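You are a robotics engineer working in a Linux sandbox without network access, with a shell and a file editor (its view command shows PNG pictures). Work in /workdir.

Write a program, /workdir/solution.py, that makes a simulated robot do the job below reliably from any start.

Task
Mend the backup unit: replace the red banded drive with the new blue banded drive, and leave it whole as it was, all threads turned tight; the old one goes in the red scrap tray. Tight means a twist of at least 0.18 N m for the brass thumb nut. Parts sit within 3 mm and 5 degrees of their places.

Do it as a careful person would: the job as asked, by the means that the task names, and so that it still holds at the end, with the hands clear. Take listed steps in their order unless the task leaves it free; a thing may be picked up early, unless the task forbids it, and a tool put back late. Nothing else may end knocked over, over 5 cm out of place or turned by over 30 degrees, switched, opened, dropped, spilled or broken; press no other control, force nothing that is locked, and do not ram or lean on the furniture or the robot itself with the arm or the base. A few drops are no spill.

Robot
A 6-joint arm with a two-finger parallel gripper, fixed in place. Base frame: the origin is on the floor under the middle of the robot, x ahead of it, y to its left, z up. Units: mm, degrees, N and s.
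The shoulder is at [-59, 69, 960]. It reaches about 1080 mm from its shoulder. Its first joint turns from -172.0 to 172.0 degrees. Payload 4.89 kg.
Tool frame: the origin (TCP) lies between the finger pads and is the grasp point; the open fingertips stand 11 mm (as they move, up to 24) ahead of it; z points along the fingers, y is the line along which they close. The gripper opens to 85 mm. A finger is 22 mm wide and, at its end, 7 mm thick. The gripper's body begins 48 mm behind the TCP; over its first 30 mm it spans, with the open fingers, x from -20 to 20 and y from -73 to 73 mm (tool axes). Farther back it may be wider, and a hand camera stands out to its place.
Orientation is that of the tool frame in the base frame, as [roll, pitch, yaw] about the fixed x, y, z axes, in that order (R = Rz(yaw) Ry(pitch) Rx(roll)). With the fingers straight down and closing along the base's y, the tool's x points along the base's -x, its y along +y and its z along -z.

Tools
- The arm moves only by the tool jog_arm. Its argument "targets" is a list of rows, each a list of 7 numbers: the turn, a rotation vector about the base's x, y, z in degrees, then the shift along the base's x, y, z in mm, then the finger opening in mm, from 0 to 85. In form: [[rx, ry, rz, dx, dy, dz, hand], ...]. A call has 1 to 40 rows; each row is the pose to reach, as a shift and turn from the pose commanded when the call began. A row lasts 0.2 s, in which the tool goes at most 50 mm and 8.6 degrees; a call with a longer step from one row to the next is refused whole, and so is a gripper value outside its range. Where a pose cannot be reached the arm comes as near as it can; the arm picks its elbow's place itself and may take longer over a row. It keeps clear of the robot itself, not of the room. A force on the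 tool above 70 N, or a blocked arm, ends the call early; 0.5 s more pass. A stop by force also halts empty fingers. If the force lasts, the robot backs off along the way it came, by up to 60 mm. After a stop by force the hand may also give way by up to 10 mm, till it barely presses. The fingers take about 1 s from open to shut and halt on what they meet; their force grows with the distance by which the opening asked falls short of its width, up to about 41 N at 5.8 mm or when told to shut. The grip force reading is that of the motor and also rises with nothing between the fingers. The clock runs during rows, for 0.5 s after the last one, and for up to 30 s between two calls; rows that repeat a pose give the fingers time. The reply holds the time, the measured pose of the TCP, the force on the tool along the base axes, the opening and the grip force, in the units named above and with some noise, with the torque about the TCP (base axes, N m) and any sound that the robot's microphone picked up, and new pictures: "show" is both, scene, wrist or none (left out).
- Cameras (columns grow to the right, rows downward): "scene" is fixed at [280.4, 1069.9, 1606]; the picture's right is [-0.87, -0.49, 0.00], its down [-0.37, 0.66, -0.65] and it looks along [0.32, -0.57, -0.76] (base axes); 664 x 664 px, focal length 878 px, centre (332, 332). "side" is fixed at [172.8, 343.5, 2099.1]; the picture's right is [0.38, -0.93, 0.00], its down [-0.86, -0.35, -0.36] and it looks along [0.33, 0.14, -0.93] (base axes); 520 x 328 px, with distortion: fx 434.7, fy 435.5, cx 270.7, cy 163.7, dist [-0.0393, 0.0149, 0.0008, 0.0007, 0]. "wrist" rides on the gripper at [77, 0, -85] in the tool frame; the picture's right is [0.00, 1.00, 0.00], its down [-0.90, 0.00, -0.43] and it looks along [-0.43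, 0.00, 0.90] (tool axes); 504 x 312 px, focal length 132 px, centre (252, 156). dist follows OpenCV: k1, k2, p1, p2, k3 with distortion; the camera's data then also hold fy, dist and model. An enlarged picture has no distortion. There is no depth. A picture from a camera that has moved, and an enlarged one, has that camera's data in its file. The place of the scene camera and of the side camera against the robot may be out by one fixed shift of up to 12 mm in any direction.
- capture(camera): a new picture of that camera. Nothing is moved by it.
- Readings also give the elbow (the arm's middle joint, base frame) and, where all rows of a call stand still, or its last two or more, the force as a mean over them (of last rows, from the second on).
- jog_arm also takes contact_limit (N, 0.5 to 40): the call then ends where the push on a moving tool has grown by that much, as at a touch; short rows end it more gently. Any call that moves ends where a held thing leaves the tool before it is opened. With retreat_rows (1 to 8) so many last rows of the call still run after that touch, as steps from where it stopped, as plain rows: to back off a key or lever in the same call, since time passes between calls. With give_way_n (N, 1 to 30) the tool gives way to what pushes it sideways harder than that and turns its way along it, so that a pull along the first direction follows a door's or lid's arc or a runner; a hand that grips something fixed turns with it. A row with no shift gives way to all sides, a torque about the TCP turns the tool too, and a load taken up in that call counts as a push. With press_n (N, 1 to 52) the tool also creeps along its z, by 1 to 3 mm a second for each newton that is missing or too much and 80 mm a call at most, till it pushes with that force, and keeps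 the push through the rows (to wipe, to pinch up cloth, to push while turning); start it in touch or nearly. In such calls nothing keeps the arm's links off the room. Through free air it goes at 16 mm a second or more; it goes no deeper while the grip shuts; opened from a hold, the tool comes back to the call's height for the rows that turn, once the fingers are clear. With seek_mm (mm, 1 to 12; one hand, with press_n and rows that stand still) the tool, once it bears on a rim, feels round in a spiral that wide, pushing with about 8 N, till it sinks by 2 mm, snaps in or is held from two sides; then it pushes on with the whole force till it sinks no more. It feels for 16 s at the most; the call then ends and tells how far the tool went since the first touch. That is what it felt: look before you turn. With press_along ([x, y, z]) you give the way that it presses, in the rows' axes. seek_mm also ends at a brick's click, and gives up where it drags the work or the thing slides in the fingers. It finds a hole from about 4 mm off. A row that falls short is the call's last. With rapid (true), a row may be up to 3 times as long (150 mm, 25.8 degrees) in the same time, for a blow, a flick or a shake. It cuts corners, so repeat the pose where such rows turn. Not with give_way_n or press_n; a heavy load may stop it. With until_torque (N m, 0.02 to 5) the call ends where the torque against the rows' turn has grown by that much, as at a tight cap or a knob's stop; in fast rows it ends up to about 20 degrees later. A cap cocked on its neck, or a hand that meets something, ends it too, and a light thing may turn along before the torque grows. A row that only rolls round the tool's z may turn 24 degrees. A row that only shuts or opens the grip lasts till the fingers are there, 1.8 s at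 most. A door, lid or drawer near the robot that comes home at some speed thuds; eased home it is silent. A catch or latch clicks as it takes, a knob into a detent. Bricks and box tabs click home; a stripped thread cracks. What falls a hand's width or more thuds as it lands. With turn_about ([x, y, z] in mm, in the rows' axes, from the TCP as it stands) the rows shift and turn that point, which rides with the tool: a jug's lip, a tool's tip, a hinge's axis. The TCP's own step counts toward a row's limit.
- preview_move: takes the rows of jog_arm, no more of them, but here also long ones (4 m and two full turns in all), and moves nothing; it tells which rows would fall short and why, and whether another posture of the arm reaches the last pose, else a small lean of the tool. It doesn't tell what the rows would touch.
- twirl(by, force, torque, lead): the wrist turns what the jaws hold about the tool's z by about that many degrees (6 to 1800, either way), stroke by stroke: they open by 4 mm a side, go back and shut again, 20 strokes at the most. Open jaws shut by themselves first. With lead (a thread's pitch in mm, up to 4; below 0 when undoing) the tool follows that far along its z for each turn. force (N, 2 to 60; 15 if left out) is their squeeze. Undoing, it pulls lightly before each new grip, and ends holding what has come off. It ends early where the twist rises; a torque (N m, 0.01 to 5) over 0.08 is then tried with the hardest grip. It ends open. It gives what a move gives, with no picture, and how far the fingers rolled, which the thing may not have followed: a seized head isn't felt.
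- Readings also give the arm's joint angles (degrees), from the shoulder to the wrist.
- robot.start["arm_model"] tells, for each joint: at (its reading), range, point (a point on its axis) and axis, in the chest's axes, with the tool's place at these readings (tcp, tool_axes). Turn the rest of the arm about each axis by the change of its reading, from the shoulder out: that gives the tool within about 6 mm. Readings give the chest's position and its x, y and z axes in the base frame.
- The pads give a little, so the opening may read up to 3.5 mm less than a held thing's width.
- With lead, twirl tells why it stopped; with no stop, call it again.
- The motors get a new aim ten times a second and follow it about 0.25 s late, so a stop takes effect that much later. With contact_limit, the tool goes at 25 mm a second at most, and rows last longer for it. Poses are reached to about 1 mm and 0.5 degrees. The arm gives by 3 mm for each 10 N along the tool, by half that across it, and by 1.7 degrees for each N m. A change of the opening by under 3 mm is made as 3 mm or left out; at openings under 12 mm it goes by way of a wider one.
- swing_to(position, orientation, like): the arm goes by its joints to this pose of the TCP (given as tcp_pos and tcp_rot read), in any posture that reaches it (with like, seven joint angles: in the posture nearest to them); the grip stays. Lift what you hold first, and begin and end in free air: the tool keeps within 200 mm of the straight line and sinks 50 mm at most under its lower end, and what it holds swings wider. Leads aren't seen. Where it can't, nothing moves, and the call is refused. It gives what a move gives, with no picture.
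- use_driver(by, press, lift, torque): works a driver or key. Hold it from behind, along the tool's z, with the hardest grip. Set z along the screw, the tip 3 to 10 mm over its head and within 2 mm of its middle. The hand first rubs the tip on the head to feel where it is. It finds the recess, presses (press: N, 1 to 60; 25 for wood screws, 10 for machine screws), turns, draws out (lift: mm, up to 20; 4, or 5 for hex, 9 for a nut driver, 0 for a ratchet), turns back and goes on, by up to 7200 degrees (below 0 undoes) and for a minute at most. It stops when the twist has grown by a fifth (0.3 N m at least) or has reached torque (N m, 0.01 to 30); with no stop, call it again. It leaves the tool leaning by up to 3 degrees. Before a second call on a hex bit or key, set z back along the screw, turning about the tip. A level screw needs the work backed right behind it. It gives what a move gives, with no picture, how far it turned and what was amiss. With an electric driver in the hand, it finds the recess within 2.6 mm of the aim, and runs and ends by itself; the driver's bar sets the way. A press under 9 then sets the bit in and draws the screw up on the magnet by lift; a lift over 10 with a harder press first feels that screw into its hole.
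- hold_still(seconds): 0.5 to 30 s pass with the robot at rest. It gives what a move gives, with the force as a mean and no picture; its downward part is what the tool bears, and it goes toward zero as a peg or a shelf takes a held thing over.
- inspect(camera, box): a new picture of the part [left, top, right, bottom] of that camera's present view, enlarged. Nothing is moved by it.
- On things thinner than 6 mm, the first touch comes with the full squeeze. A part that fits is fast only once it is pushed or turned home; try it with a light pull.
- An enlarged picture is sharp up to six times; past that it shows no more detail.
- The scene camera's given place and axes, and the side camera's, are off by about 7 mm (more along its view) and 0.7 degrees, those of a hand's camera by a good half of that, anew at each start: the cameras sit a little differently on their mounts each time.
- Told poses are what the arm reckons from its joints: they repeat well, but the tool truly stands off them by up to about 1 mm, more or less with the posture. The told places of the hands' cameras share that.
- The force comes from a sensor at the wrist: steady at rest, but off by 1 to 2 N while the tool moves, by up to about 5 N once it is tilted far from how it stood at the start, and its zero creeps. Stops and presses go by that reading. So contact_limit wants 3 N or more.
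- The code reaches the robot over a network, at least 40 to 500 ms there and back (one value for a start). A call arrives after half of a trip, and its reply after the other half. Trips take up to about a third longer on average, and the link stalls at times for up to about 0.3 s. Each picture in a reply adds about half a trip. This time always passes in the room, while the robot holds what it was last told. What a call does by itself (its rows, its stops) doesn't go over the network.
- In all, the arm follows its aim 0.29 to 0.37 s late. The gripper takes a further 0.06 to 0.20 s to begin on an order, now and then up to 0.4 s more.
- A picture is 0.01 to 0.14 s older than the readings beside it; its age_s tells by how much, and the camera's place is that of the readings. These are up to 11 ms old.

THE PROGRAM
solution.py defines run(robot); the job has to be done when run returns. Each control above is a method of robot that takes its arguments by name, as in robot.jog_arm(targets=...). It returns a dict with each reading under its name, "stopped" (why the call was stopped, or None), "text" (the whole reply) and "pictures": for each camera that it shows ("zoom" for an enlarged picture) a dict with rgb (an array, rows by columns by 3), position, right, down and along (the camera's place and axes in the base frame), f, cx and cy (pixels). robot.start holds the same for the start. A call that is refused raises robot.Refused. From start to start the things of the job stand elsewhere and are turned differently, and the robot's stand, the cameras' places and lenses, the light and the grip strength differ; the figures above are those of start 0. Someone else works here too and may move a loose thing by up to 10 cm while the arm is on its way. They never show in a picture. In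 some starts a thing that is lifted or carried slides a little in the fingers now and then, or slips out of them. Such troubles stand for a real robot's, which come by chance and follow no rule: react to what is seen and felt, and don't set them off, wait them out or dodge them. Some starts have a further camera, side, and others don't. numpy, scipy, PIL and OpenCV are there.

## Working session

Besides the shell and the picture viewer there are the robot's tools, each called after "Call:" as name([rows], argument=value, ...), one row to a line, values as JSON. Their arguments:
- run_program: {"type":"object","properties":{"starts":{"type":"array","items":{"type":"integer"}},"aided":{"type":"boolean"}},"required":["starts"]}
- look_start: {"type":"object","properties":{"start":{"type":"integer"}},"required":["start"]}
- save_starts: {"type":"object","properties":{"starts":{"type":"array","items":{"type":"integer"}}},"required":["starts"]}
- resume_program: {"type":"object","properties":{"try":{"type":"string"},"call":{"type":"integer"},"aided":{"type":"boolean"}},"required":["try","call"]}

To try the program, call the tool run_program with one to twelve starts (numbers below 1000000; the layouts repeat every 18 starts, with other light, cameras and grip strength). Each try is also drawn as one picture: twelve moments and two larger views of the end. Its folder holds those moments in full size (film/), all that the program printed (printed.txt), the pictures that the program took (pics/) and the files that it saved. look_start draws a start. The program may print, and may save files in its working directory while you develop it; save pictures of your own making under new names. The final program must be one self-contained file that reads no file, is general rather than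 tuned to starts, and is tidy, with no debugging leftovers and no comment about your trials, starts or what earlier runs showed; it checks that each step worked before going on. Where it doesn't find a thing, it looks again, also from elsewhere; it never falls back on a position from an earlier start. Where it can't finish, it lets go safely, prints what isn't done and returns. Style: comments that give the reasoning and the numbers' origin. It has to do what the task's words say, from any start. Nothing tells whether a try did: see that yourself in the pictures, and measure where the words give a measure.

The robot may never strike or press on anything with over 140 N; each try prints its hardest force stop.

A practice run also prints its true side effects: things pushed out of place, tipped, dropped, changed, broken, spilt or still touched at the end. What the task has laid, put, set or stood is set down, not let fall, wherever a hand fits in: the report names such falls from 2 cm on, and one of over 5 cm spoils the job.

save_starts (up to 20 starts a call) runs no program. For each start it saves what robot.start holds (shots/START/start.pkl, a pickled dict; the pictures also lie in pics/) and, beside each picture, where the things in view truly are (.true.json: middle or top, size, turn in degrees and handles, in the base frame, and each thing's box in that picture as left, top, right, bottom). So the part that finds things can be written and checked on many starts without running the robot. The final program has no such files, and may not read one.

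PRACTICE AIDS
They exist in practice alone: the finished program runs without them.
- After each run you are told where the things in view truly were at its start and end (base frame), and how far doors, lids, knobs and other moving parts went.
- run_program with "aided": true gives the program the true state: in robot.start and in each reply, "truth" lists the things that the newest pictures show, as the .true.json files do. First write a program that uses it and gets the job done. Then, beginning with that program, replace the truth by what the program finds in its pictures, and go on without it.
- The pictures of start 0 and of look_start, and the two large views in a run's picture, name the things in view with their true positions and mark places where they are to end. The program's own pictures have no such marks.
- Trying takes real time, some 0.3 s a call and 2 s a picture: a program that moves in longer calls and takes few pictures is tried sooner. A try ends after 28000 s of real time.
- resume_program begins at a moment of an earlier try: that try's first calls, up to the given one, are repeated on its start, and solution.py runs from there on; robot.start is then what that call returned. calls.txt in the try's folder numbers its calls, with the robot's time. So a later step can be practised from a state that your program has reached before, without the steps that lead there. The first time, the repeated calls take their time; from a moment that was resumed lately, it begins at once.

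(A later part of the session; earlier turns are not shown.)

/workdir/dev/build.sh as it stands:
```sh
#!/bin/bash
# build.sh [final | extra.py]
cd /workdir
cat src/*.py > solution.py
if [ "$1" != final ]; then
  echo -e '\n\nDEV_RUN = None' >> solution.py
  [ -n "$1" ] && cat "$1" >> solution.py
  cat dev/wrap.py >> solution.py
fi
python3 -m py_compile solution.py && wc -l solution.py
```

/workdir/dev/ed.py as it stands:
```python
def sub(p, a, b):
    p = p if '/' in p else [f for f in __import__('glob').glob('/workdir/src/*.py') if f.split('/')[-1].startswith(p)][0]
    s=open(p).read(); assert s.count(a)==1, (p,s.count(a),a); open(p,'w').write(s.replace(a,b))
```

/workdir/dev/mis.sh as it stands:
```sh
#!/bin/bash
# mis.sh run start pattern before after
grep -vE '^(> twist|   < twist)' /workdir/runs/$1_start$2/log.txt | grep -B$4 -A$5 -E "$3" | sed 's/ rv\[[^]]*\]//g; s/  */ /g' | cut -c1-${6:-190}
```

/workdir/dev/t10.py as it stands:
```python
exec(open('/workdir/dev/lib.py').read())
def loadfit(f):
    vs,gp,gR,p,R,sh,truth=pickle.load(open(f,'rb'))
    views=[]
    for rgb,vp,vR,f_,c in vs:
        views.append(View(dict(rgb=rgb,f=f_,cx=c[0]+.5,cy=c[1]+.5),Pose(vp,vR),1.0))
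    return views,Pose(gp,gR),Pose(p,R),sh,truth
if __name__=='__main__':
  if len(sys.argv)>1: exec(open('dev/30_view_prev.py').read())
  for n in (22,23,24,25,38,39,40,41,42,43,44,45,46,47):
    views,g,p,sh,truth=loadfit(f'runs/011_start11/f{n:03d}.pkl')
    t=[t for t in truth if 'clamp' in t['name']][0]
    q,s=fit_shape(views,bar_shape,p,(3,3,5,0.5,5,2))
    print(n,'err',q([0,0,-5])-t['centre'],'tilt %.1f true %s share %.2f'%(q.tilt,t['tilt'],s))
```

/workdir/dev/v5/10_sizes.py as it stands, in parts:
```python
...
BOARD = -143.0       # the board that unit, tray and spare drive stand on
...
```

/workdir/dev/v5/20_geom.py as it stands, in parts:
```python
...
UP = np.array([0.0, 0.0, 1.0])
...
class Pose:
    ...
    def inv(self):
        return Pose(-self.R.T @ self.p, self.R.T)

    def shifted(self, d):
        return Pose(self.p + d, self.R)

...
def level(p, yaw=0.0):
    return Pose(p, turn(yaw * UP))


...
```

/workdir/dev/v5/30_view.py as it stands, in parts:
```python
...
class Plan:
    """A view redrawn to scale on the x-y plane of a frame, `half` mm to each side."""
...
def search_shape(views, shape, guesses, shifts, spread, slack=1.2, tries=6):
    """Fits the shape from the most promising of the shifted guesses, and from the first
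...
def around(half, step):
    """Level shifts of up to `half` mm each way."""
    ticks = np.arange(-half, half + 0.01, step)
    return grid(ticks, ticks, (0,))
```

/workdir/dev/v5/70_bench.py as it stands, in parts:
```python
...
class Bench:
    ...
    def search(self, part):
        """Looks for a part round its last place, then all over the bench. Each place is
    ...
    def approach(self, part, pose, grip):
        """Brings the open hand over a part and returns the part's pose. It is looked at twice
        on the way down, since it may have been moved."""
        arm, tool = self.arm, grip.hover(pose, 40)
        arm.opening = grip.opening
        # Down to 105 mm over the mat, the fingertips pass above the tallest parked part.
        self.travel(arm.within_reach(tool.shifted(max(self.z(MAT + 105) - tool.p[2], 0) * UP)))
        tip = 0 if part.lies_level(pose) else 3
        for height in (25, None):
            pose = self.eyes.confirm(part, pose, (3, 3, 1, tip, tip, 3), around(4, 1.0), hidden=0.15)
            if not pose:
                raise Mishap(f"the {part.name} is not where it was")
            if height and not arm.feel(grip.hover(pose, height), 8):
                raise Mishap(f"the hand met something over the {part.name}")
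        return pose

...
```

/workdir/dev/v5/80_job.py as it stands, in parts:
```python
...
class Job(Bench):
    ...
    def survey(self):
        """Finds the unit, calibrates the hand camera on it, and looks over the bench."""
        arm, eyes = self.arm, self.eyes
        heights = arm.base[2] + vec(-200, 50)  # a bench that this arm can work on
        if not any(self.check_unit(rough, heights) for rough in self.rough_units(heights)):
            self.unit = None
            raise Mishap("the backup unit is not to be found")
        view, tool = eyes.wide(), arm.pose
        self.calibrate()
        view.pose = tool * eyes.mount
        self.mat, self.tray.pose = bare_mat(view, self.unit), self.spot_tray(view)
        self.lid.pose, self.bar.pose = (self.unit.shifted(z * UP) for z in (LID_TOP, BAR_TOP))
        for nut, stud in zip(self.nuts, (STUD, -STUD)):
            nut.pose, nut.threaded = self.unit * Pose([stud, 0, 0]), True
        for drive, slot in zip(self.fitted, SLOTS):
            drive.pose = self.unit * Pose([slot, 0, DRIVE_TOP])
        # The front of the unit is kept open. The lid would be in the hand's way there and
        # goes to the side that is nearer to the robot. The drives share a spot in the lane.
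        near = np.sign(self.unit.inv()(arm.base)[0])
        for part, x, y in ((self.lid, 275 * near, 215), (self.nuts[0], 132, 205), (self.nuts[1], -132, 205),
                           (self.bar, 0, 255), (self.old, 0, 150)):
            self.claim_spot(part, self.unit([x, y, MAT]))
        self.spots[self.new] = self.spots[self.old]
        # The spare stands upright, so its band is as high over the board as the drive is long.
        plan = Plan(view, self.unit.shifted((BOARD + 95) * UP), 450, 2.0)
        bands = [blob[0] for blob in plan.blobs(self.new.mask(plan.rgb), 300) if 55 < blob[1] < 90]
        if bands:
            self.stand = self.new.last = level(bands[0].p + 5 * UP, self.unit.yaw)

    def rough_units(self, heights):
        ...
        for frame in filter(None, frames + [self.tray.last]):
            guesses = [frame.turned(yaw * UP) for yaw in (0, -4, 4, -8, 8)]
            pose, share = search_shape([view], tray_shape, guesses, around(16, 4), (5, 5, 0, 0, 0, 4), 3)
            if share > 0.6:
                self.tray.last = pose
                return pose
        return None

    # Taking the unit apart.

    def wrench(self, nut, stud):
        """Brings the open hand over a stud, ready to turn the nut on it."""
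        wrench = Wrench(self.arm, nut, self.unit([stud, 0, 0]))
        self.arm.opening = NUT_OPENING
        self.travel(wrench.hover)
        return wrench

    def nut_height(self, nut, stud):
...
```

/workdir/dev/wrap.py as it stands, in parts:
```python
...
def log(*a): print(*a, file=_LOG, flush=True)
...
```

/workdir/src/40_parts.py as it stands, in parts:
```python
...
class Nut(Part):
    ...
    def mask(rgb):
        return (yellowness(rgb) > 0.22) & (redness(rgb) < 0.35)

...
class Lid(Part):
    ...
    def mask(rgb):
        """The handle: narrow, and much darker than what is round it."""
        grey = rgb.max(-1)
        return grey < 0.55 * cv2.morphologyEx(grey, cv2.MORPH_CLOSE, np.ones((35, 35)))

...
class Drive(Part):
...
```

Call:
run_program(starts=[0,1,3,4,9,11,12,14,15,16], aided=true)

```text
start 0: the program ran to its end; ended at 1220 s after 641 calls; force stops 0; side effects: none; picture: runs/029_start0/film.png
truly, at the start (base frame, mm): silver unit lid middle [615.0, 604.0, 859.0], turned -90.0 degrees; blue banded drive middle [615.0, 774.0, 800.0], turned -90.0 degrees; brass thumb nut middle [615.0, 666.0, 883.0], turned -90.0 degrees; brass thumb nut middle [615.0, 542.0, 883.0], turned -90.0 degrees; red scrap tray top [615.0, 399.0, 754.0], turned 90.0 degrees
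truly, at the end (base frame, mm): silver unit lid middle [614.0, 604.0, 858.0], turned -91.0 degrees; blue banded drive middle [615.0, 604.0, 810.0], turned -90.0 degrees; brass thumb nut middle [615.0, 666.0, 883.0], turned -78.0 degrees; brass thumb nut middle [615.0, 542.0, 883.0], turned 17.0 degrees; red banded drive middle [615.0, 402.0, 759.0], turned 68.0 degrees; red scrap tray top [615.0, 399.0, 754.0], turned 90.0 degrees; backup unit middle [615.0, 604.0, 817.0], turned -90.0 degrees; repair parts board middle [670.0, 604.0, 760.0], turned -90.0 degrees; red scrap tray middle [615.0, 399.0, 763.0], turned -90.0 degrees; backup unit leaflet middle [943.0, 535.0, 873.0], turned -81.0 degrees
Trying again: the thumb nut slipped out of the fingers.
Trying again: the lid slipped out of the fingers.
Trying again: the clamp bar slipped out of the fingers.
Trying again: the red banded drive slipped out of the fingers.
Trying again: the clamp bar slipped out of the fingers.
Trying again: the open hand could not get at the clamp bar.
Trying again: the open hand could not get at the clamp bar.
The drive is replaced, the unit is closed and both nuts are tight.

start 1: the program ran to its end; ended at 1151 s after 593 calls; force stops 0; side effects: none; picture: runs/029_start1/film.png
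truly, at the start (base frame, mm): silver unit lid middle [515.0, 654.0, 859.0], turned -90.0 degrees; blue banded drive middle [515.0, 824.0, 800.0], turned -90.0 degrees; brass thumb nut middle [515.0, 716.0, 883.0], turned -90.0 degrees; brass thumb nut middle [515.0, 592.0, 883.0], turned -90.0 degrees; red scrap tray top [515.0, 449.0, 754.0], turned 90.0 degrees
truly, at the end (base frame, mm): silver unit lid middle [514.0, 655.0, 858.0], turned -90.0 degrees; blue banded drive middle [515.0, 654.0, 810.0], turned -90.0 degrees; brass thumb nut middle [515.0, 716.0, 883.0], turned 14.0 degrees; brass thumb nut middle [515.0, 592.0, 883.0], turned 37.0 degrees; red banded drive middle [515.0, 444.0, 759.0], turned -66.0 degrees; red scrap tray top [515.0, 449.0, 754.0], turned 90.0 degrees; backup unit middle [515.0, 654.0, 817.0], turned -90.0 degrees; repair parts board middle [570.0, 654.0, 760.0], turned -90.0 degrees; red scrap tray middle [515.0, 449.0, 763.0], turned -90.0 degrees; backup unit leaflet middle [850.0, 606.0, 873.0], turned -89.0 degrees
Trying again: the thumb nut slipped out of the fingers.
Trying again: the thumb nut slipped out of the fingers.
Trying again: the clamp bar slipped out of the fingers.
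Trying again: the red banded drive slipped out of the fingers.
Trying again: the lid slipped out of the fingers.
Trying again: the thumb nut slipped out of the fingers.
The drive is replaced, the unit is closed and both nuts are tight.

start 3: the program ran to its end; ended at 1100 s after 554 calls; force stops 0; side effects: none; picture: runs/029_start3/film.png
truly, at the start (base frame, mm): silver unit lid middle [515.0, 604.0, 859.0], turned -90.0 degrees; blue banded drive middle [515.0, 774.0, 800.0], turned -90.0 degrees; brass thumb nut middle [515.0, 666.0, 883.0], turned -90.0 degrees; brass thumb nut middle [515.0, 542.0, 883.0], turned -90.0 degrees; red scrap tray top [515.0, 399.0, 754.0], turned 90.0 degrees
truly, at the end (base frame, mm): silver unit lid middle [516.0, 604.0, 859.0], turned -90.0 degrees; blue banded drive middle [515.0, 604.0, 810.0], turned 90.0 degrees; brass thumb nut middle [515.0, 666.0, 883.0], turned 16.0 degrees; brass thumb nut middle [515.0, 542.0, 883.0], turned -2.0 degrees; red banded drive middle [514.0, 400.0, 759.0], turned -67.0 degrees; red scrap tray top [515.0, 399.0, 754.0], turned 90.0 degrees; backup unit middle [515.0, 604.0, 817.0], turned -90.0 degrees; repair parts board middle [570.0, 604.0, 760.0], turned -90.0 degrees; red scrap tray middle [515.0, 399.0, 763.0], turned -90.0 degrees; backup unit leaflet middle [846.0, 511.0, 873.0], turned -92.0 degrees
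Trying again: the thumb nut slipped out of the fingers.
Trying again: the lid slipped out of the fingers.
Trying again: the clamp bar slipped out of the fingers.
Trying again: the blue banded drive slipped out of the fingers.
The drive is replaced, the unit is closed and both nuts are tight.

start 4: the program ran to its end; ended at 1391 s after 617 calls; force stops 0; side effects: none; picture: runs/029_start4/film.png
truly, at the start (base frame, mm): silver unit lid middle [565.0, 704.0, 859.0], turned -90.0 degrees; blue banded drive middle [565.0, 874.0, 800.0], turned -90.0 degrees; brass thumb nut middle [565.0, 766.0, 883.0], turned -90.0 degrees; brass thumb nut middle [565.0, 642.0, 883.0], turned -90.0 degrees; red scrap tray top [565.0, 499.0, 754.0], turned 90.0 degrees
truly, at the end (base frame, mm): silver unit lid middle [565.0, 704.0, 858.0], turned -90.0 degrees; blue banded drive middle [565.0, 704.0, 810.0], turned -90.0 degrees; brass thumb nut middle [565.0, 766.0, 883.0], turned -45.0 degrees; brass thumb nut middle [565.0, 642.0, 883.0], turned 3.0 degrees; red banded drive middle [566.0, 498.0, 759.0], turned 112.0 degrees; red scrap tray top [565.0, 499.0, 754.0], turned 90.0 degrees; backup unit middle [565.0, 704.0, 817.0], turned -90.0 degrees; repair parts board middle [620.0, 704.0, 760.0], turned -90.0 degrees; red scrap tray middle [565.0, 499.0, 763.0], turned -90.0 degrees; backup unit leaflet middle [899.0, 722.0, 873.0], turned -85.0 degrees
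Trying again: the thumb nut slipped out of the fingers.
Trying again: the thumb nut slipped out of the fingers.
Trying again: the lid slipped out of the fingers.
Trying again: the clamp bar slipped out of the fingers.
Trying again: the clamp bar slipped out of the fingers.
The drive is replaced, the unit is closed and both nuts are tight.

start 9: the program ran to its end; ended at 1401 s after 645 calls; force stops 0; side effects: none; picture: runs/029_start9/film.png
truly, at the start (base frame, mm): silver unit lid middle [565.0, 654.0, 859.0], turned -90.0 degrees; blue banded drive middle [565.0, 824.0, 800.0], turned -90.0 degrees; brass thumb nut middle [565.0, 716.0, 883.0], turned -90.0 degrees; brass thumb nut middle [565.0, 592.0, 883.0], turned -90.0 degrees; red scrap tray top [565.0, 449.0, 754.0], turned 90.0 degrees
truly, at the end (base frame, mm): silver unit lid middle [565.0, 654.0, 859.0], turned -90.0 degrees; blue banded drive middle [565.0, 654.0, 810.0], turned -90.0 degrees; brass thumb nut middle [565.0, 716.0, 883.0], turned -75.0 degrees; brass thumb nut middle [565.0, 592.0, 883.0], turned 15.0 degrees; red banded drive middle [564.0, 449.0, 759.0], turned -66.0 degrees; red scrap tray top [565.0, 449.0, 754.0], turned 90.0 degrees; backup unit middle [565.0, 654.0, 817.0], turned -90.0 degrees; repair parts board middle [620.0, 654.0, 760.0], turned -90.0 degrees; red scrap tray middle [565.0, 449.0, 763.0], turned -90.0 degrees; backup unit leaflet middle [900.0, 648.0, 873.0], turned -85.0 degrees
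Trying again: the lid slipped out of the fingers.
Trying again: the blue banded drive slipped out of the fingers.
Trying again: the clamp bar slipped out of the fingers.
Trying again: the lid slipped out of the fingers.
Trying again: the arm did not get where it was sent.
Trying again: the thumb nut slipped out of the fingers.
Trying again: the thumb nut cannot be brought to its place as it is held.
The drive is replaced, the unit is closed and both nuts are tight.

start 11: the program ran to its end; ended at 1028 s after 521 calls; force stops 0; side effects: none; picture: runs/029_start11/film.png
truly, at the start (base frame, mm): silver unit lid middle [565.0, 554.0, 859.0], turned -90.0 degrees; blue banded drive middle [565.0, 724.0, 800.0], turned -90.0 degrees; brass thumb nut middle [565.0, 616.0, 883.0], turned -90.0 degrees; brass thumb nut middle [565.0, 492.0, 883.0], turned -90.0 degrees; red scrap tray top [565.0, 349.0, 754.0], turned 90.0 degrees; teal staff t-shirt middle [761.0, 116.0, 796.0], its own corners (two of the hem, then the upper outer ends) [[672.0, 142.0, 746.0], [721.0, 124.0, 745.0], [664.0, 57.0, 759.0], [693.0, 67.0, 745.0]], the middle of its top edge [799.0, 119.0, 840.0], 10% lying open; red scrap tray middle [565.0, 349.0, 763.0], turned -90.0 degrees; white washing tub middle [762.0, 117.0, 780.0], turned -90.0 degrees; white plug middle [452.0, -4.0, 744.0], turned 0.0 degrees; mini computer middle [595.0, -89.0, 770.0], turned -90.0 degrees
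truly, at the end (base frame, mm): silver unit lid middle [565.0, 555.0, 858.0], turned -90.0 degrees; blue banded drive middle [565.0, 554.0, 810.0], turned -90.0 degrees; brass thumb nut middle [565.0, 616.0, 883.0], turned 3.0 degrees; brass thumb nut middle [565.0, 492.0, 883.0], turned 14.0 degrees; red banded drive middle [565.0, 350.0, 759.0], turned -113.0 degrees; red scrap tray top [565.0, 349.0, 754.0], turned 90.0 degrees; backup unit middle [565.0, 554.0, 817.0], turned -90.0 degrees; repair parts board middle [620.0, 554.0, 760.0], turned -90.0 degrees; red scrap tray middle [565.0, 349.0, 763.0], turned -90.0 degrees; backup unit leaflet middle [890.0, 587.0, 873.0], turned -85.0 degrees
Trying again: the thumb nut slipped out of the fingers.
Trying again: the lid slipped out of the fingers.
Trying again: the red banded drive slipped out of the fingers.
Trying again: the fingers did not close on the blue banded drive.
The drive is replaced, the unit is closed and both nuts are tight.

start 12: the program ran to its end; ended at 1593 s after 684 calls; force stops 0; side effects: none; picture: runs/029_start12/film.png
truly, at the start (base frame, mm): silver unit lid middle [515.0, 704.0, 859.0], turned -90.0 degrees; blue banded drive middle [515.0, 874.0, 800.0], turned -90.0 degrees; brass thumb nut middle [515.0, 766.0, 883.0], turned -90.0 degrees; brass thumb nut middle [515.0, 642.0, 883.0], turned -90.0 degrees; red scrap tray top [515.0, 499.0, 754.0], turned 90.0 degrees; black plug middle [350.0, 146.0, 745.0], turned 0.0 degrees; blue plug middle [298.0, 148.0, 746.0], turned 0.0 degrees; white plug middle [402.0, 146.0, 744.0], turned 0.0 degrees; red plug middle [246.0, 146.0, 745.0], turned 0.0 degrees; red scrap tray middle [515.0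, 499.0, 763.0], turned -90.0 degrees
truly, at the end (base frame, mm): silver unit lid middle [515.0, 704.0, 858.0], turned -90.0 degrees; blue banded drive middle [515.0, 704.0, 810.0], turned -90.0 degrees; brass thumb nut middle [514.0, 766.0, 883.0], turned 67.0 degrees; brass thumb nut middle [515.0, 642.0, 883.0], turned 12.0 degrees; red banded drive middle [515.0, 500.0, 759.0], turned -67.0 degrees; red scrap tray top [515.0, 499.0, 754.0], turned 90.0 degrees; backup unit middle [515.0, 704.0, 817.0], turned -90.0 degrees; repair parts board middle [570.0, 704.0, 760.0], turned -90.0 degrees; red scrap tray middle [515.0, 499.0, 763.0], turned -90.0 degrees; backup unit leaflet middle [835.0, 827.0, 873.0], turned -88.0 degrees
Trying again: the thumb nut slipped out of the fingers.
Trying again: the thumb nut is not where it was.
Trying again: the open hand could not get at the thumb nut.
Trying again: the open hand could not get at the thumb nut.
Trying again: the lid slipped out of the fingers.
Trying again: the clamp bar slipped out of the fingers.
Trying again: the lid slipped out of the fingers.
Trying again: the lid slipped out of the fingers.
Trying again: the thumb nut slipped out of the fingers.
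The drive is replaced, the unit is closed and both nuts are tight.

start 14: the program ran to its end; ended at 1231 s after 547 calls; force stops 0; side effects: none; picture: runs/029_start14/film.png
truly, at the start (base frame, mm): silver unit lid middle [565.0, 604.0, 859.0], turned -90.0 degrees; blue banded drive middle [565.0, 774.0, 800.0], turned -90.0 degrees; brass thumb nut middle [565.0, 666.0, 883.0], turned -90.0 degrees; brass thumb nut middle [565.0, 542.0, 883.0], turned -90.0 degrees; red scrap tray top [565.0, 399.0, 754.0], turned 90.0 degrees; red scrap tray middle [565.0, 399.0, 763.0], turned -90.0 degrees; white plug middle [452.0, 46.0, 744.0], turned 0.0 degrees; black plug middle [400.0, 46.0, 745.0], turned 0.0 degrees; blue plug middle [348.0, 48.0, 746.0], turned 0.0 degrees
truly, at the end (base frame, mm): silver unit lid middle [565.0, 604.0, 858.0], turned -91.0 degrees; blue banded drive middle [565.0, 604.0, 810.0], turned -90.0 degrees; brass thumb nut middle [565.0, 666.0, 883.0], turned -79.0 degrees; brass thumb nut middle [565.0, 542.0, 883.0], turned 13.0 degrees; red banded drive middle [566.0, 399.0, 759.0], turned -68.0 degrees; red scrap tray top [565.0, 399.0, 754.0], turned 90.0 degrees; backup unit middle [565.0, 604.0, 817.0], turned -90.0 degrees; repair parts board middle [620.0, 604.0, 760.0], turned -90.0 degrees; red scrap tray middle [565.0, 399.0, 763.0], turned -90.0 degrees; backup unit leaflet middle [881.0, 587.0, 873.0], turned -85.0 degrees
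Trying again: the thumb nut slipped out of the fingers.
Trying again: the lid slipped out of the fingers.
Trying again: the blue banded drive slipped out of the fingers.
Trying again: the clamp bar slipped out of the fingers.
Trying again: the lid slipped out of the fingers.
Trying again: the arm did not get where it was sent.
The drive is replaced, the unit is closed and both nuts are tight.

start 15: the program ran to its end; ended at 1240 s after 590 calls; force stops 0; side effects: none; picture: runs/029_start15/film.png
truly, at the start (base frame, mm): silver unit lid middle [615.0, 654.0, 859.0], turned -90.0 degrees; blue banded drive middle [615.0, 824.0, 800.0], turned -90.0 degrees; brass thumb nut middle [615.0, 716.0, 883.0], turned -90.0 degrees; brass thumb nut middle [615.0, 592.0, 883.0], turned -90.0 degrees; red scrap tray top [615.0, 449.0, 754.0], turned 90.0 degrees
truly, at the end (base frame, mm): silver unit lid middle [615.0, 654.0, 858.0], turned -90.0 degrees; blue banded drive middle [615.0, 654.0, 810.0], turned -90.0 degrees; brass thumb nut middle [615.0, 716.0, 883.0], turned -168.0 degrees; brass thumb nut middle [615.0, 592.0, 883.0], turned 17.0 degrees; red banded drive middle [616.0, 447.0, 759.0], turned -68.0 degrees; red scrap tray top [615.0, 449.0, 754.0], turned 90.0 degrees; backup unit middle [615.0, 654.0, 817.0], turned -90.0 degrees; repair parts board middle [670.0, 654.0, 760.0], turned -90.0 degrees; red scrap tray middle [615.0, 449.0, 763.0], turned -90.0 degrees; backup unit leaflet middle [962.0, 703.0, 873.0], turned -88.0 degrees
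Trying again: the thumb nut slipped out of the fingers.
Trying again: the thumb nut slipped out of the fingers.
Trying again: the red banded drive slipped out of the fingers.
Trying again: the arm did not get where it was sent.
Trying again: the open hand could not get at the red banded drive.
Trying again: the thumb nut slipped out of the fingers.
The drive is replaced, the unit is closed and both nuts are tight.

start 16: the program ran to its end; ended at 1054 s after 499 calls; force stops 0; side effects: none; picture: runs/029_start16/film.png
truly, at the start (base frame, mm): silver unit lid middle [615.0, 654.0, 859.0], turned -90.0 degrees; blue banded drive middle [615.0, 824.0, 800.0], turned -90.0 degrees; brass thumb nut middle [615.0, 716.0, 883.0], turned -90.0 degrees; brass thumb nut middle [615.0, 592.0, 883.0], turned -90.0 degrees; red scrap tray top [615.0, 449.0, 754.0], turned 90.0 degrees
truly, at the end (base frame, mm): silver unit lid middle [616.0, 654.0, 858.0], turned -90.0 degrees; blue banded drive middle [615.0, 654.0, 810.0], turned -90.0 degrees; brass thumb nut middle [615.0, 716.0, 883.0], turned -164.0 degrees; brass thumb nut middle [615.0, 592.0, 883.0], turned 15.0 degrees; red banded drive middle [615.0, 449.0, 759.0], turned -67.0 degrees; red scrap tray top [615.0, 449.0, 754.0], turned 90.0 degrees; backup unit middle [615.0, 654.0, 817.0], turned -90.0 degrees; repair parts board middle [670.0, 654.0, 760.0], turned -90.0 degrees; red scrap tray middle [615.0, 449.0, 763.0], turned -90.0 degrees; backup unit leaflet middle [943.0, 605.0, 873.0], turned -89.0 degrees
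Trying again: the red banded drive slipped out of the fingers.
Trying again: the clamp bar slipped out of the fingers.
The drive is replaced, the unit is closed and both nuts are tight.
```

```bash
cd /workdir; dev/mis.sh 029 11 'did not close' 12 1 190; echo ======; dev/mis.sh 029 9 'cannot be brought' 16 1 190; echo =====; for s in 9 14 15; do dev/mis.sh 029 $s 'did not get' 4 0 150; done
```

```text
 < examine [564.6 723.9 847.5] yaw 90.5 tilt 11.6 TRUE [565.0, 586.0, 810.0] y-90.0 t0 | [565.0, 724.0, 800.0] y-90.0 t0 | [565.0, 522.0, 810.0] y-90.0 t0
 < choose w70 goal [565.3 553.8 860.6] yaw 90.0 tilt 0.0 tool -3@90
 #284 t530.0 [560.4 726.2 934.5] [171.9, -5.2, 89.8] F [ 0.4 -1.5 1.3] Mz 0.04 w 85.1 
 #285 t531.4 [560.5 726.5 876.1] [171.4, -4.9, 90.3] F [-0.2 -0.8 0.8] Mz 0.02 w 85.1 
 fit44 share 0.42 moved [-0.3 -2.5 -0.4] -> [564.3 721.5 847.1] yaw 95.6 tilt 9.5 (0.2s)
 < confirm [564.3 721.5 847.1] yaw 95.6 tilt 9.5 TRUE [565.0, 724.0, 800.0] y-90.0 t0
 #288 t534.5 [562.6 723.5 860.6] [172.4, -2.6, 94.9] F [ 0.5 -0.5 1.2] Mz 0.03 w 85.1 
 fit45 share 0.43 moved [ 0.1 -0.2 0. ] -> [564.4 721.3 847.1] yaw 94.7 tilt 7.9 (0.2s)
 < confirm [564.4 721.3 847.1] yaw 94.7 tilt 7.9 TRUE [565.0, 724.0, 800.0] y-90.0 t0
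 #291 t537.1 [562.6 722.1 857.3] [173.7, -1.8, 94.3] F [ 1.1 -1.1 0.7] Mz 0.02 w 85.1 
 #292 t538.8 [566.2 722.6 835.5] [173.7, -1.8, 94.3] F [ 0.6 -0.4 0.8] Mz 0.01 w 85.1 
 #293 t541.0 [565.8 722.7 835.7] [173.8, -1.8, 94.7] F [ 0.3 -0.6 1.1] Mz 0.02 w 73.3 
!! Mishap the fingers did not close on the blue banded drive
> clear_hand []
======
 #489 t1003.1 [369. 777. 843.8] [179.8, 35.1, 1.7] F [ 0.7 -0.7 2.2] Mz -0.14 w 43.7 
 fit71 share 0.97 moved [ 0.4 0.5 -0.9] -> [371.7 783.7 752.1] yaw 91.5 tilt 90.0 (0.1s)
 < confirm [371.7 783.7 752.1] yaw 91.5 tilt 90.0 TRUE [362.0, 784.0, 753.0] y-89.0 t90 | [361.0, 521.0, 750.0] y47.0 t0
 #492 t1008.4 [371.2 784.1 793.1] [179.9, 35.1, 1.3] F [ 1.1 -0.4 1.7] Mz -0.14 w 43.7 
 fit72 share 0.98 moved [-0.1 -0.2 0. ] -> [371.6 783.5 752.1] yaw 91.4 tilt 90.0 (0.1s)
 < confirm [371.6 783.5 752.1] yaw 91.4 tilt 90.0 TRUE [362.0, 784.0, 753.0] y-89.0 t90 | [361.0, 521.0, 750.0] y47.0 t0
 #495 t1011.9 [371.7 783.1 790. ] [179.9, 35.0, 1.3] F [ 0.9 -0.6 2.3] Mz -0.16 w 43.7 
 #496 t1013.9 [371.5 783.5 767.7] [179.9, 35.1, 1.3] F [ 0.9 -0.5 2.1] Mz -0.13 w 43.7 
 #497 t1015.7 [371.7 783.4 767.6] [179.9, 35.0, 1.3] F [ 0.8 -0.4 2.2] Mz -0.13 w 25.1 
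> lift thumb nut []
 #498 t1017.5 [371.8 783.8 783.5] [179.9, 35.0, 1.3] F [ 0.7 -0.5 0.9] Mz -0.14 w 25.1 
 fit73 share 0.91 moved [-0. -0.1 0.3] -> [-9.1 -0.1 -2.5] yaw -90.0 tilt 90.0 (0.0s)
 < in_hand held [ 8.9 -0.1 12.5] at [371.9 783.9 768. ] yaw 91.4 tilt 90.0 TRUE [362.0, 784.0, 768.0] y-88.0 t90 | [361.0, 521.0, 750.0] y47.0 t0
> seat thumb nut [12.0]
> bring thumb nut [917.0]
 < choose None
!! Mishap the thumb nut cannot be brought to its place as it is held
> clear_hand thumb nut []
=====
 #354 t751.9 [407.4 377.7 831.5] [180.0, -0.1, -89.4] F [-2. -0.1 6.6] Mz 0.01 w 0.0 
!! Mishap the lid slipped out of the fingers
> clear_hand []
 #355 t753.4 [407.4 377.5 910. ] [-179.9, -0.1, -89.4] F [-0.3 0.7 -0.6] Mz 0.00 w 0.0 stopped in row 3: the held thing left th 
!! Mishap the arm did not get where it was sent
 #379 t792.8 [352.7 327.8 831.7] [-179.9, 0.1, -90.5] F [-0.9 0.2 5.6] Mz -0.01 w 0.0 
!! Mishap the lid slipped out of the fingers
> clear_hand []
 #380 t794.1 [352.7 327.7 901.8] [-179.8, 0.2, -90.5] F [-0.9 1. 0.6] Mz -0.01 w 0.0 stopped in row 3: the held thing left th 
!! Mishap the arm did not get where it was sent
 #242 t511.3 [502.8 638.6 862.8] [179.3, 1.0, 90.4] F [ 0.1 -2.1 11.1] Mz -0.05 w 0.0 
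!! Mishap the red banded drive slipped out of the fingers
> clear_hand []
 #243 t512.4 [500.8 639. 930.5] [179.9, 1.4, 90.6] F [ 0.3 -0.5 0.2] Mz -0.01 w 0.0 stopped in row 3: the held thing left th 
!! Mishap the arm did not get where it was sent
```

```bash
cd /workdir; grep -E '^(> (drag|refit|remove)|!!|DROP|   < (examine|choose))' runs/029_start12/log.txt | cut -c1-170; echo; grep -E '^(> (drag)|!!|DROP|   < (examine))' runs/029_start0/log.txt | cut -c1-170
```

```text
> remove_nut thumb nut [62.0]
   < choose w26 goal [298.7 814.9 760.7] yaw 90.2 tilt 0.0 tool -20@-120
DROP thumb nut at [112.  108.4 -47.6] low -68
!! Mishap the thumb nut slipped out of the fingers
> remove_nut thumb nut [62.0]
   < examine [450.4 804.3 770.5] yaw 48.1 tilt 37.1 TRUE [453.0, 803.0, 766.0] y10.0 t142 | [515.0, 642.0, 883.0] y-90.0 t0
   < choose None
   < choose w26 goal [298.7 814.9 760.7] yaw 60.2 tilt 0.0 tool -13@-90
!! Mishap the thumb nut is not where it was
> remove_nut thumb nut [62.0]
   < examine [463.8 840.9 770.7] yaw 150.0 tilt 0.0 TRUE [464.0, 841.0, 760.0] y105.0 t0 | [515.0, 642.0, 883.0] y-90.0 t0
   < choose None
   < choose None
> drag thumb nut []
!! Mishap the open hand could not get at the thumb nut
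> remove_nut thumb nut [62.0]
   < examine [463.3 840.7 770.7] yaw -40.3 tilt 0.0 TRUE [464.0, 841.0, 760.0] y106.0 t0 | [515.0, 642.0, 883.0] y-90.0 t0
   < choose None
   < choose None
> drag thumb nut []
!! Mishap the open hand could not get at the thumb nut
> remove_nut thumb nut [62.0]
   < examine [446.8 841.1 768.8] yaw 89.6 tilt 48.2 TRUE [455.0, 841.0, 762.0] y100.0 t48 | [515.0, 642.0, 883.0] y-90.0 t0
   < choose None
   < choose w26 goal [298.7 814.9 760.7] yaw 90.2 tilt 0.0 tool 14@-150
   < choose w26 goal [298.7 814.9 760.7] yaw 90.2 tilt 0.0 tool 14@-150
> remove_nut thumb nut [-62.0]
   < choose w26 goal [311.6 571.  760.7] yaw -29.8 tilt 0.0 tool -1@31
> remove lid []
   < choose None
   < choose w14 goal [300.1 426.9 788.7] yaw 90.2 tilt 0.0 tool 0@-90
   < choose w14 goal [300.1 426.9 788.7] yaw 90.2 tilt 0.0 tool 0@-90
DROP lid at [-138.3  128.3  -70.1] low -118
!! Mishap the lid slipped out of the fingers
> remove lid []
   < examine [385.8 593.4 788.7] yaw 91.1 tilt 0.0 TRUE [386.0, 594.0, 774.0] y-89.0 t0
   < choose None
   < choose w14 goal [300.1 426.9 788.7] yaw 90.2 tilt 0.0 tool 0@-90
   < choose w14 goal [300.1 426.9 788.7] yaw 90.2 tilt 0.0 tool 1@-90
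> remove clamp bar []
   < choose None
   < choose w18 goal [263.2 690.8 750.7] yaw 90.2 tilt 0.0 tool 0@-90
   < choose w18 goal [263.2 690.8 750.7] yaw 90.2 tilt 0.0 tool 0@-90
DROP clamp bar at [ -12.   192.7 -128. ] low -138
!! Mishap the clamp bar slipped out of the fingers
> remove clamp bar []
   < examine [345.3 691.  750.7] yaw -90.7 tilt 0.0 TRUE [346.0, 691.0, 745.0] y-91.0 t0
   < choose None
   < choose w18 goal [263.2 690.8 750.7] yaw 90.2 tilt 0.0 tool 0@-90
   < choose w18 goal [263.2 690.8 750.7] yaw 90.2 tilt 0.0 tool 0@-90
   < choose w70 goal [514.7 481.8 828.9] yaw 90.3 tilt 45.0 tool 35@90
DROP red banded drive at [ -0.2  -0.3 -20. ] low -120
DROP MISSED
   < choose w70 goal [514.7 481.8 828.9] yaw 90.3 tilt 45.0 tool 34@90
   < examine [515.3 874.8 850.7] yaw 90.3 tilt 0.0 TRUE [515.0, 736.0, 810.0] y-90.0 t0 | [515.0, 874.0, 800.0] y-90.0 t0
   < choose w70 goal [515.1 703.7 870.7] yaw 90.2 tilt 0.0 tool 25@90
   < choose w70 goal [515.1 703.7 865.7] yaw 90.2 tilt 0.0 tool 25@90
> refit clamp bar [-23.0, 10.0]
   < choose w18 goal [515.1 703.7 870.7] yaw 90.2 tilt 0.0 tool 0@-90
   < choose w18 goal [515.1 703.7 870.7] yaw 90.2 tilt 0.0 tool 0@-90
> refit lid [-20.0, 3.0]
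   < choose w14 goal [515.1 703.7 873.7] yaw 90.2 tilt 0.0 tool 0@-90
   < choose w14 goal [515.1 703.7 873.7] yaw 90.2 tilt 0.0 tool 0@-90
!! Mishap the lid slipped out of the fingers
> refit lid [-20.0, 3.0]
   < examine [374.3 426.6 788.7] yaw 90.8 tilt 0.0 TRUE [375.0, 427.0, 774.0] y-89.0 t0
   < choose w14 goal [515.1 703.7 873.7] yaw 90.2 tilt 0.0 tool 0@-90
   < choose w14 goal [515.1 703.7 873.7] yaw 90.2 tilt 0.0 tool 0@-90
DROP lid at [-76.9 128.4 -70. ] low -118
!! Mishap the lid slipped out of the fingers
> refit lid [-20.0, 3.0]
   < examine [386.6 601.7 788.7] yaw 90.9 tilt 0.0 TRUE [387.0, 602.0, 774.0] y-89.0 t0
   < choose w14 goal [515.1 703.7 873.7] yaw 90.2 tilt 0.0 tool 0@-90
   < choose w14 goal [515.1 703.7 873.7] yaw 90.2 tilt 0.0 tool 0@-90
> refit_nut thumb nut [62.0]
   < choose w26 goal [514.9 765.7 900.1] yaw 90.2 tilt 0.0 tool -5@-90
   < choose w26 goal [514.9 765.7 900.1] yaw 90.2 tilt 0.0 tool -5@-90
> refit_nut thumb nut [-62.0]
   < choose w26 goal [515.3 641.7 900.1] yaw -29.8 tilt 0.0 tool 0@-120
   < choose w26 goal [515.3 641.7 900.1] yaw -29.8 tilt 0.0 tool -1@-120
DROP thumb nut at [-133.   143.5 -117.9] low -138
!! Mishap the thumb nut slipped out of the fingers
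> refit_nut thumb nut [-62.0]
   < examine None TRUE [514.0, 766.0, 883.0] y69.0 t0 | [345.0, 571.0, 750.0] y44.0 t0
   < examine [345.  571.  760.7] yaw -0.0 tilt 0.0 TRUE [514.0, 766.0, 883.0] y69.0 t0 | [345.0, 571.0, 750.0] y44.0 t0
   < choose w26 goal [515.3 641.7 900.1] yaw -29.8 tilt 0.0 tool 0@-180
   < choose w26 goal [515.3 641.7 900.1] yaw -29.8 tilt 0.0 tool 0@-180

DROP thumb nut at [61.8 28.3 27. ] low 7
!! Mishap the thumb nut slipped out of the fingers
   < examine [581.5 668.4 884.1] yaw 89.0 tilt 90.0 TRUE [591.0, 668.0, 886.0] y89.0 t90 | [615.0, 542.0, 883.0] y-90.0 t0
DROP lid at [-76.9 128.3 -69.6] low -118
!! Mishap the lid slipped out of the fingers
   < examine [487.  554.1 788. ] yaw -90.5 tilt 0.0 TRUE [486.0, 554.0, 774.0] y-90.0 t0
DROP clamp bar at [-0.1 37.1  4.7] low -6
!! Mishap the clamp bar slipped out of the fingers
   < examine [600.3 603.  869.7] yaw -90.3 tilt 0.0 TRUE [600.0, 603.0, 865.0] y-90.0 t1
DROP red banded drive at [  0.1 105.5  23.8] low -76
!! Mishap the red banded drive slipped out of the fingers
   < examine None TRUE [414.0, 571.0, 750.0] y180.0 t84 | [615.0, 399.0, 763.0] y-90.0 t0
   < examine None TRUE [414.0, 571.0, 750.0] y180.0 t84 | [615.0, 399.0, 763.0] y-90.0 t0
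   < examine None TRUE [414.0, 571.0, 750.0] y180.0 t84 | [615.0, 399.0, 763.0] y-90.0 t0
   < examine [365.2 569.6 755.9] yaw -1.5 tilt 81.9 TRUE [414.0, 571.0, 750.0] y180.0 t84 | [615.0, 399.0, 763.0] y-90.0 t0
   < examine [615.6 773.6 850. ] yaw 90.5 tilt 0.0 TRUE [615.0, 636.0, 810.0] y-90.0 t0 | [615.0, 774.0, 800.0] y-90.0 t0
DROP clamp bar at [  0.   81.6 -28.1] low -38
!! Mishap the clamp bar slipped out of the fingers
   < examine [525.  595.2 750. ] yaw -91.5 tilt 0.0 TRUE [524.0, 595.0, 745.0] y-91.0 t0
> drag clamp bar []
!! Mishap the open hand could not get at the clamp bar
   < examine [510.9 595.9 749. ] yaw 90.4 tilt 90.0 TRUE [506.0, 595.0, 749.0] y-89.0 t90
> drag clamp bar []
!! Mishap the open hand could not get at the clamp bar
   < examine [493.9 586.  749. ] yaw 90.4 tilt 90.0 TRUE [488.0, 586.0, 749.0] y-89.0 t90
   < examine [365.3 603.6 750. ] yaw -91.1 tilt 0.0 TRUE [365.0, 604.0, 745.0] y-91.0 t180
```

```bash
cd /workdir; grep -n -B12 -A0 'examine \[564.6' runs/029_start11/log.txt | cut -c1-190; grep -A22 'did not close' runs/029_start11/log.txt | grep -E 'ident|examine \[' | cut -c1-170;  python3 - <<'E'
import cv2, numpy as np
ims=[cv2.imread(f'runs/029_start11/f{n}.jpg') for n in ('043_0','043_1','044_0','045_0')]
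g=np.vstack([np.hstack(ims[:2]),np.hstack(ims[2:])])
cv2.imwrite('/tmp/a.png',cv2.resize(g,None,fx=1.3,fy=1.3))
E
for f in runs/02[5-9]*/log.txt; do awk '/^> fit_new_drive/{f=1} f&&/ ident/{print; exit}' $f; done | sed 's/moved.*->//' | cut -c1-100
```

```text
341-    fit41 share 1.00 moved [ 0.2 -0.7  0. ] rv[ 0.   0.  -0.1] -> [565.3 349.1 776.6] yaw 89.9 tilt 0.0  (0.2s)
342-    fit42 share 0.64 moved [ 1.  -0.7  0. ] rv[0. 0. 0.] -> [564.9 399.4 759.6] yaw -90.1 tilt 90.0  (0.2s)
343-   < drive_in_tray 1.0
344-> fit_new_drive  []
345-> take blue banded drive []
346-> search blue banded drive []
347-  #272 t506.3 [ 580.3  645.9 1003.2] [-180.0, -0.1, -179.9] F [ 0.2 -0.8  0.3] Mz 0.00 w 78.3  
348-  #275 t509.3 [ 530.7  729.3 1003.7] [-179.8, 0.2, 179.6] F [ 0.3 -1.   0.6] Mz 0.01 w 78.3  
349-> examine blue banded drive []
350-  #278 t512.1 [586.3 704.5 933.5] [179.9, -0.2, -179.9] F [-0.2 -1.4  0.8] Mz 0.00 w 78.3  
351-  #281 t514.8 [626.2 687.  933.3] [179.9, -0.2, -179.9] F [ 1.  -0.8  1.1] Mz 0.01 w 78.3  
352-    ident43 share 0.92 moved [-0.1 -0.8 -3.8] rv[ 7.9 -8.5  0.6] -> [564.6 723.9 847.5] yaw 90.5 tilt 11.6  (10.1s)
353:   < examine [564.6 723.9 847.5] yaw 90.5 tilt 11.6 TRUE [565.0, 586.0, 810.0] y-90.0 t0 | [565.0, 724.0, 800.0] y-90.0 t0 | [565.0, 522.0, 810.0] y-90.0 t0
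    ident46 share 0.90 moved [ 0.6 -1.3 -0.2] rv[-0.  -0.   0.6] -> [566.5 723.8 850.6] yaw 90.3 tilt 0.0  (8.9s)
   < examine [566.5 723.8 850.6] yaw 90.3 tilt 0.0 TRUE [565.0, 586.0, 810.0] y-90.0 t0 | [566.0, 724.0, 800.0] y-90.0 t0
    ident30 share 0.69  [515.3 874.7 850. ] yaw 90.2 tilt 0.0  (5.5s)
    ident30 share 0.63  [614.8 824.7 850.5] yaw 90.6 tilt 0.0  (5.2s)
    ident30 share 0.70  [565.8 875.1 850.4] yaw 90.3 tilt 0.0  (5.7s)
    ident30 share 0.66  [615.1 824.8 851. ] yaw 90.4 tilt 0.0  (5.6s)
    ident35 share 0.89  [564.8 724.3 850.3] yaw 89.6 tilt 0.0  (5.6s)
    ident37 share 0.85  [516.2 876.2 844.3] yaw 91.0 tilt 42.0  (5.9s)
    ident34 share 0.73  [615.  825.9 850.4] yaw 90.1 tilt 0.0  (5.7s)
    ident31 share 0.67  [614.9 824.8 850.5] yaw 90.4 tilt 0.0  (5.6s)
    ident30 share 0.78  [614.4 774.  849.7] yaw 90.3 tilt 0.0  (5.1s)
    ident31 share 0.70  [565.6 823.7 850.1] yaw 90.4 tilt 0.0  (5.3s)
    ident30 share 0.82  [564.9 774.2 850.4] yaw 90.4 tilt 0.0  (5.2s)
    ident30 share 0.62  [615.8 825.  851.2] yaw 90.4 tilt 0.0  (5.3s)
    ident34 share 0.67  [515.  873.9 850.4] yaw 90.4 tilt 0.0  (5.3s)
    ident49 share 0.79  [615.6 825.4 850.5] yaw 90.2 tilt 0.0  (5.5s)
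    ident39 share 0.78  [615.9 825.1 850. ] yaw 90.2 tilt 0.0  (5.5s)
    ident45 share 0.14  [588.1 901.6 762.1] yaw -1.7 tilt 90.0  (0.1s)
    ident39 share 0.63  [615.1 825.  850.4] yaw 90.5 tilt 0.0  (5.4s)
    ident50 share 0.75  [615.6 773.6 850. ] yaw 90.5 tilt 0.0  (11.1s)
    ident47 share 0.79  [515.8 824.8 850.3] yaw 90.3 tilt 0.0  (7.5s)
    ident43 share 0.92  [564.6 723.9 847.5] yaw 90.5 tilt 11.6  (10.1s)
    ident46 share 0.80  [515.3 874.8 850.7] yaw 90.3 tilt 0.0  (11.0s)
    ident39 share 0.86  [564.9 774.2 850.4] yaw 90.4 tilt 0.0  (12.3s)
    ident45 share 0.63  [615.4 824.9 850.8] yaw 90.5 tilt 0.0  (7.4s)
    ident35 share 0.66  [615.3 824.1 850.3] yaw 89.9 tilt 0.0  (11.4s)
    ident42 share 0.82  [515.4 774.5 850.2] yaw 90.0 tilt 0.0  (8.3s)
    ident46 share 0.30  [591.7 900.  802.1] yaw 107.5 tilt 0.0  (9.1s)
    ident34 share 0.71  [564.2 823.8 850. ] yaw 90.7 tilt 0.0  (11.3s)
```

View /tmp/a.png

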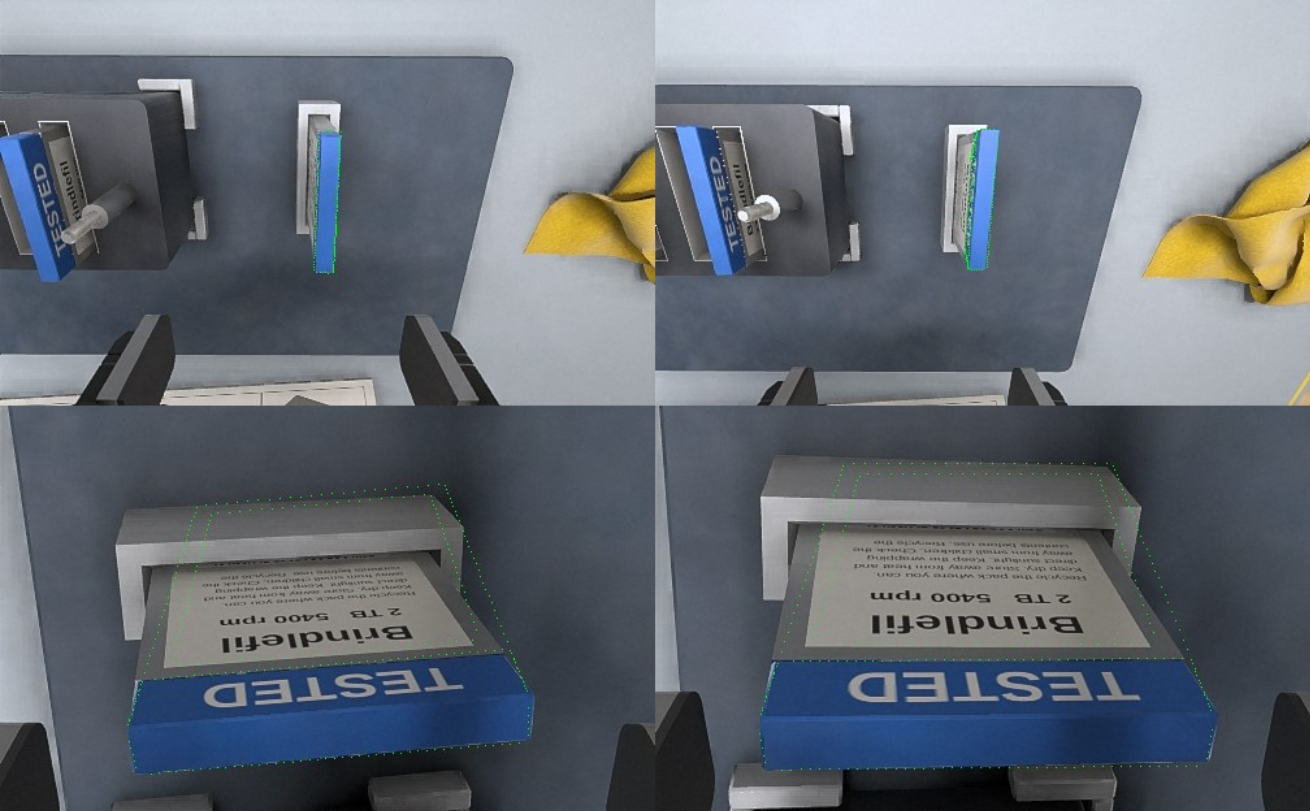

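```bash
cd /workdir; ls runs/025_start52/pics | head -8; cat > dev/t31.py <<'E'
exec(open('/workdir/dev/t10.py').read().split("if __name__")[0])
import re
for d in sorted(glob.glob('runs/02[59]_start*')):
    L=open(d+'/log.txt').read().split('\n')
    unit=[l for l in L if '< calibrate' in l][-1]
    m=re.search(r'\[(.*?)\] yaw (\S+)',unit); U=level([float(x) for x in m.group(1).split()],float(m.group(2)))
    i=[k for k,l in enumerate(L) if '< calibrate' in l][-1]
    n=int(re.search(r'fit(\d+)',L[i+1]).group(1))
    (view,),g,p,sh,truth=loadfit(f'{d}/f{n:03d}.pkl')
    new=Drive('b',blueness,0)
    plan = Plan(view, U.shifted((BOARD + 95) * UP), 450, 2.0)
    blobs=[b for b in plan.blobs(new.mask(plan.rgb), 300)]
    bands = [blob[0] for blob in blobs if 55 < blob[1] < 90]
    if not bands: print(d,'none',[(round(b[1]),round(b[2])) for b in blobs]); continue
    s=level(bands[0].p+5*UP,U.yaw)
    q,sh=search_shape([view],new.shape,[s],around(12,2),(3,3,0,0,0,0),2)
    print(d,len(bands),U.inv()(s.p)[:2]-(170,0),U.inv()(q.p)[:2]-(170,0),round(sh,2))
E
python3 dev/t31.py
```

```text
000_scene.json
000_scene.png
000_side.json
000_side.png
000_wrist.json
000_wrist.png
003_zoom.json
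003_zoom.png
runs/025_start102 1 [1.52 7.1 ] [-0.85  2.36] 0.75
runs/025_start105 1 [2. 8.] [ 1.86 -0.36] 0.83
runs/025_start112 1 [2.19 4.95] [ 0.3  -1.05] 0.82
runs/025_start52 1 [2. 1.] [ 0.67 -0.29] 0.85
runs/025_start65 1 [1. 0.] [ 0.68 -1.08] 0.86
runs/025_start66 1 [1.48 2.92] [ 0.51 -0.56] 0.8
runs/025_start69 1 [ 2. -1.] [ 1.2  -2.06] 0.82
runs/025_start70 1 [ 2. -1.] [ 1.68 -1.15] 0.88
runs/025_start72 1 [0. 1.] [-0.04  0.28] 0.87
runs/025_start81 1 [2. 0.] [ 1.1  -1.05] 0.88
runs/025_start86 1 [1.2  1.96] [ 0.56 -1.05] 0.87
runs/025_start88 1 [2. 6.] [ 1.11 -4.26] 0.77
runs/029_start0 1 [ 1. -1.] [ 0.72 -3.06] 0.84
runs/029_start1 1 [2. 6.] [ 1.19 -1.  ] 0.81
runs/029_start11 1 [2. 0.] [ 0.65 -0.92] 0.88
runs/029_start12 1 [ 2. 10.] [ 1.5  -0.29] 0.78
runs/029_start14 1 [2. 7.] [ 1.81 -0.81] 0.88
runs/029_start15 1 [2. 2.] [ 1.64 -1.15] 0.85
runs/029_start16 1 [0. 2.] [0.53 0.71] 0.94
runs/029_start3 1 [2. 0.] [ 1.54 -0.59] 0.9
runs/029_start4 1 [1. 0.] [ 0.28 -1.29] 0.9
runs/029_start9 1 [2. 7.] [ 1.07 -1.52] 0.9
```

```bash
cd /workdir; python3 - <<'E'
exec(open('/workdir/dev/ed.py').read())
sub('80','''        # The spare stands upright, so its band is as high over the board as the drive is long.
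        plan = Plan(view, self.unit.shifted((BOARD + 95) * UP), 450, 2.0)
        bands = [blob[0] for blob in plan.blobs(self.new.mask(plan.rgb), 300) if 55 < blob[1] < 90]
        if bands:
            self.stand = self.new.last = level(bands[0].p + 5 * UP, self.unit.yaw)
''','''        self.stand = self.new.pose = self.spot_spare(view)
''')
sub('80','''    # Taking the unit apart.
''','''    def spot_spare(self, view):
        """The new drive's pose in its stand, or None, and then it is sought when it is needed.
        Upright, its band is as high over the board as the drive is long."""
        plan = Plan(view, self.unit.shifted((BOARD + 95) * UP), 450, 2.0)
        for band, length, _, _ in plan.blobs(self.new.mask(plan.rgb), 300):
            guess = level(band.p + 5 * UP, self.unit.yaw)
            pose, share = search_shape([view], self.new.shape, [guess], around(12, 2), (3, 3, 0, 0, 0, 0), 2)
            if 55 < length < 90 and share > 0.6:
                return pose
        return None

    # Taking the unit apart.
''')
sub('70','around(4, 1.0), hidden=0.15','around(6, 1.0), hidden=0.15')
E
dev/build.sh
```

```text
2012 solution.py
```

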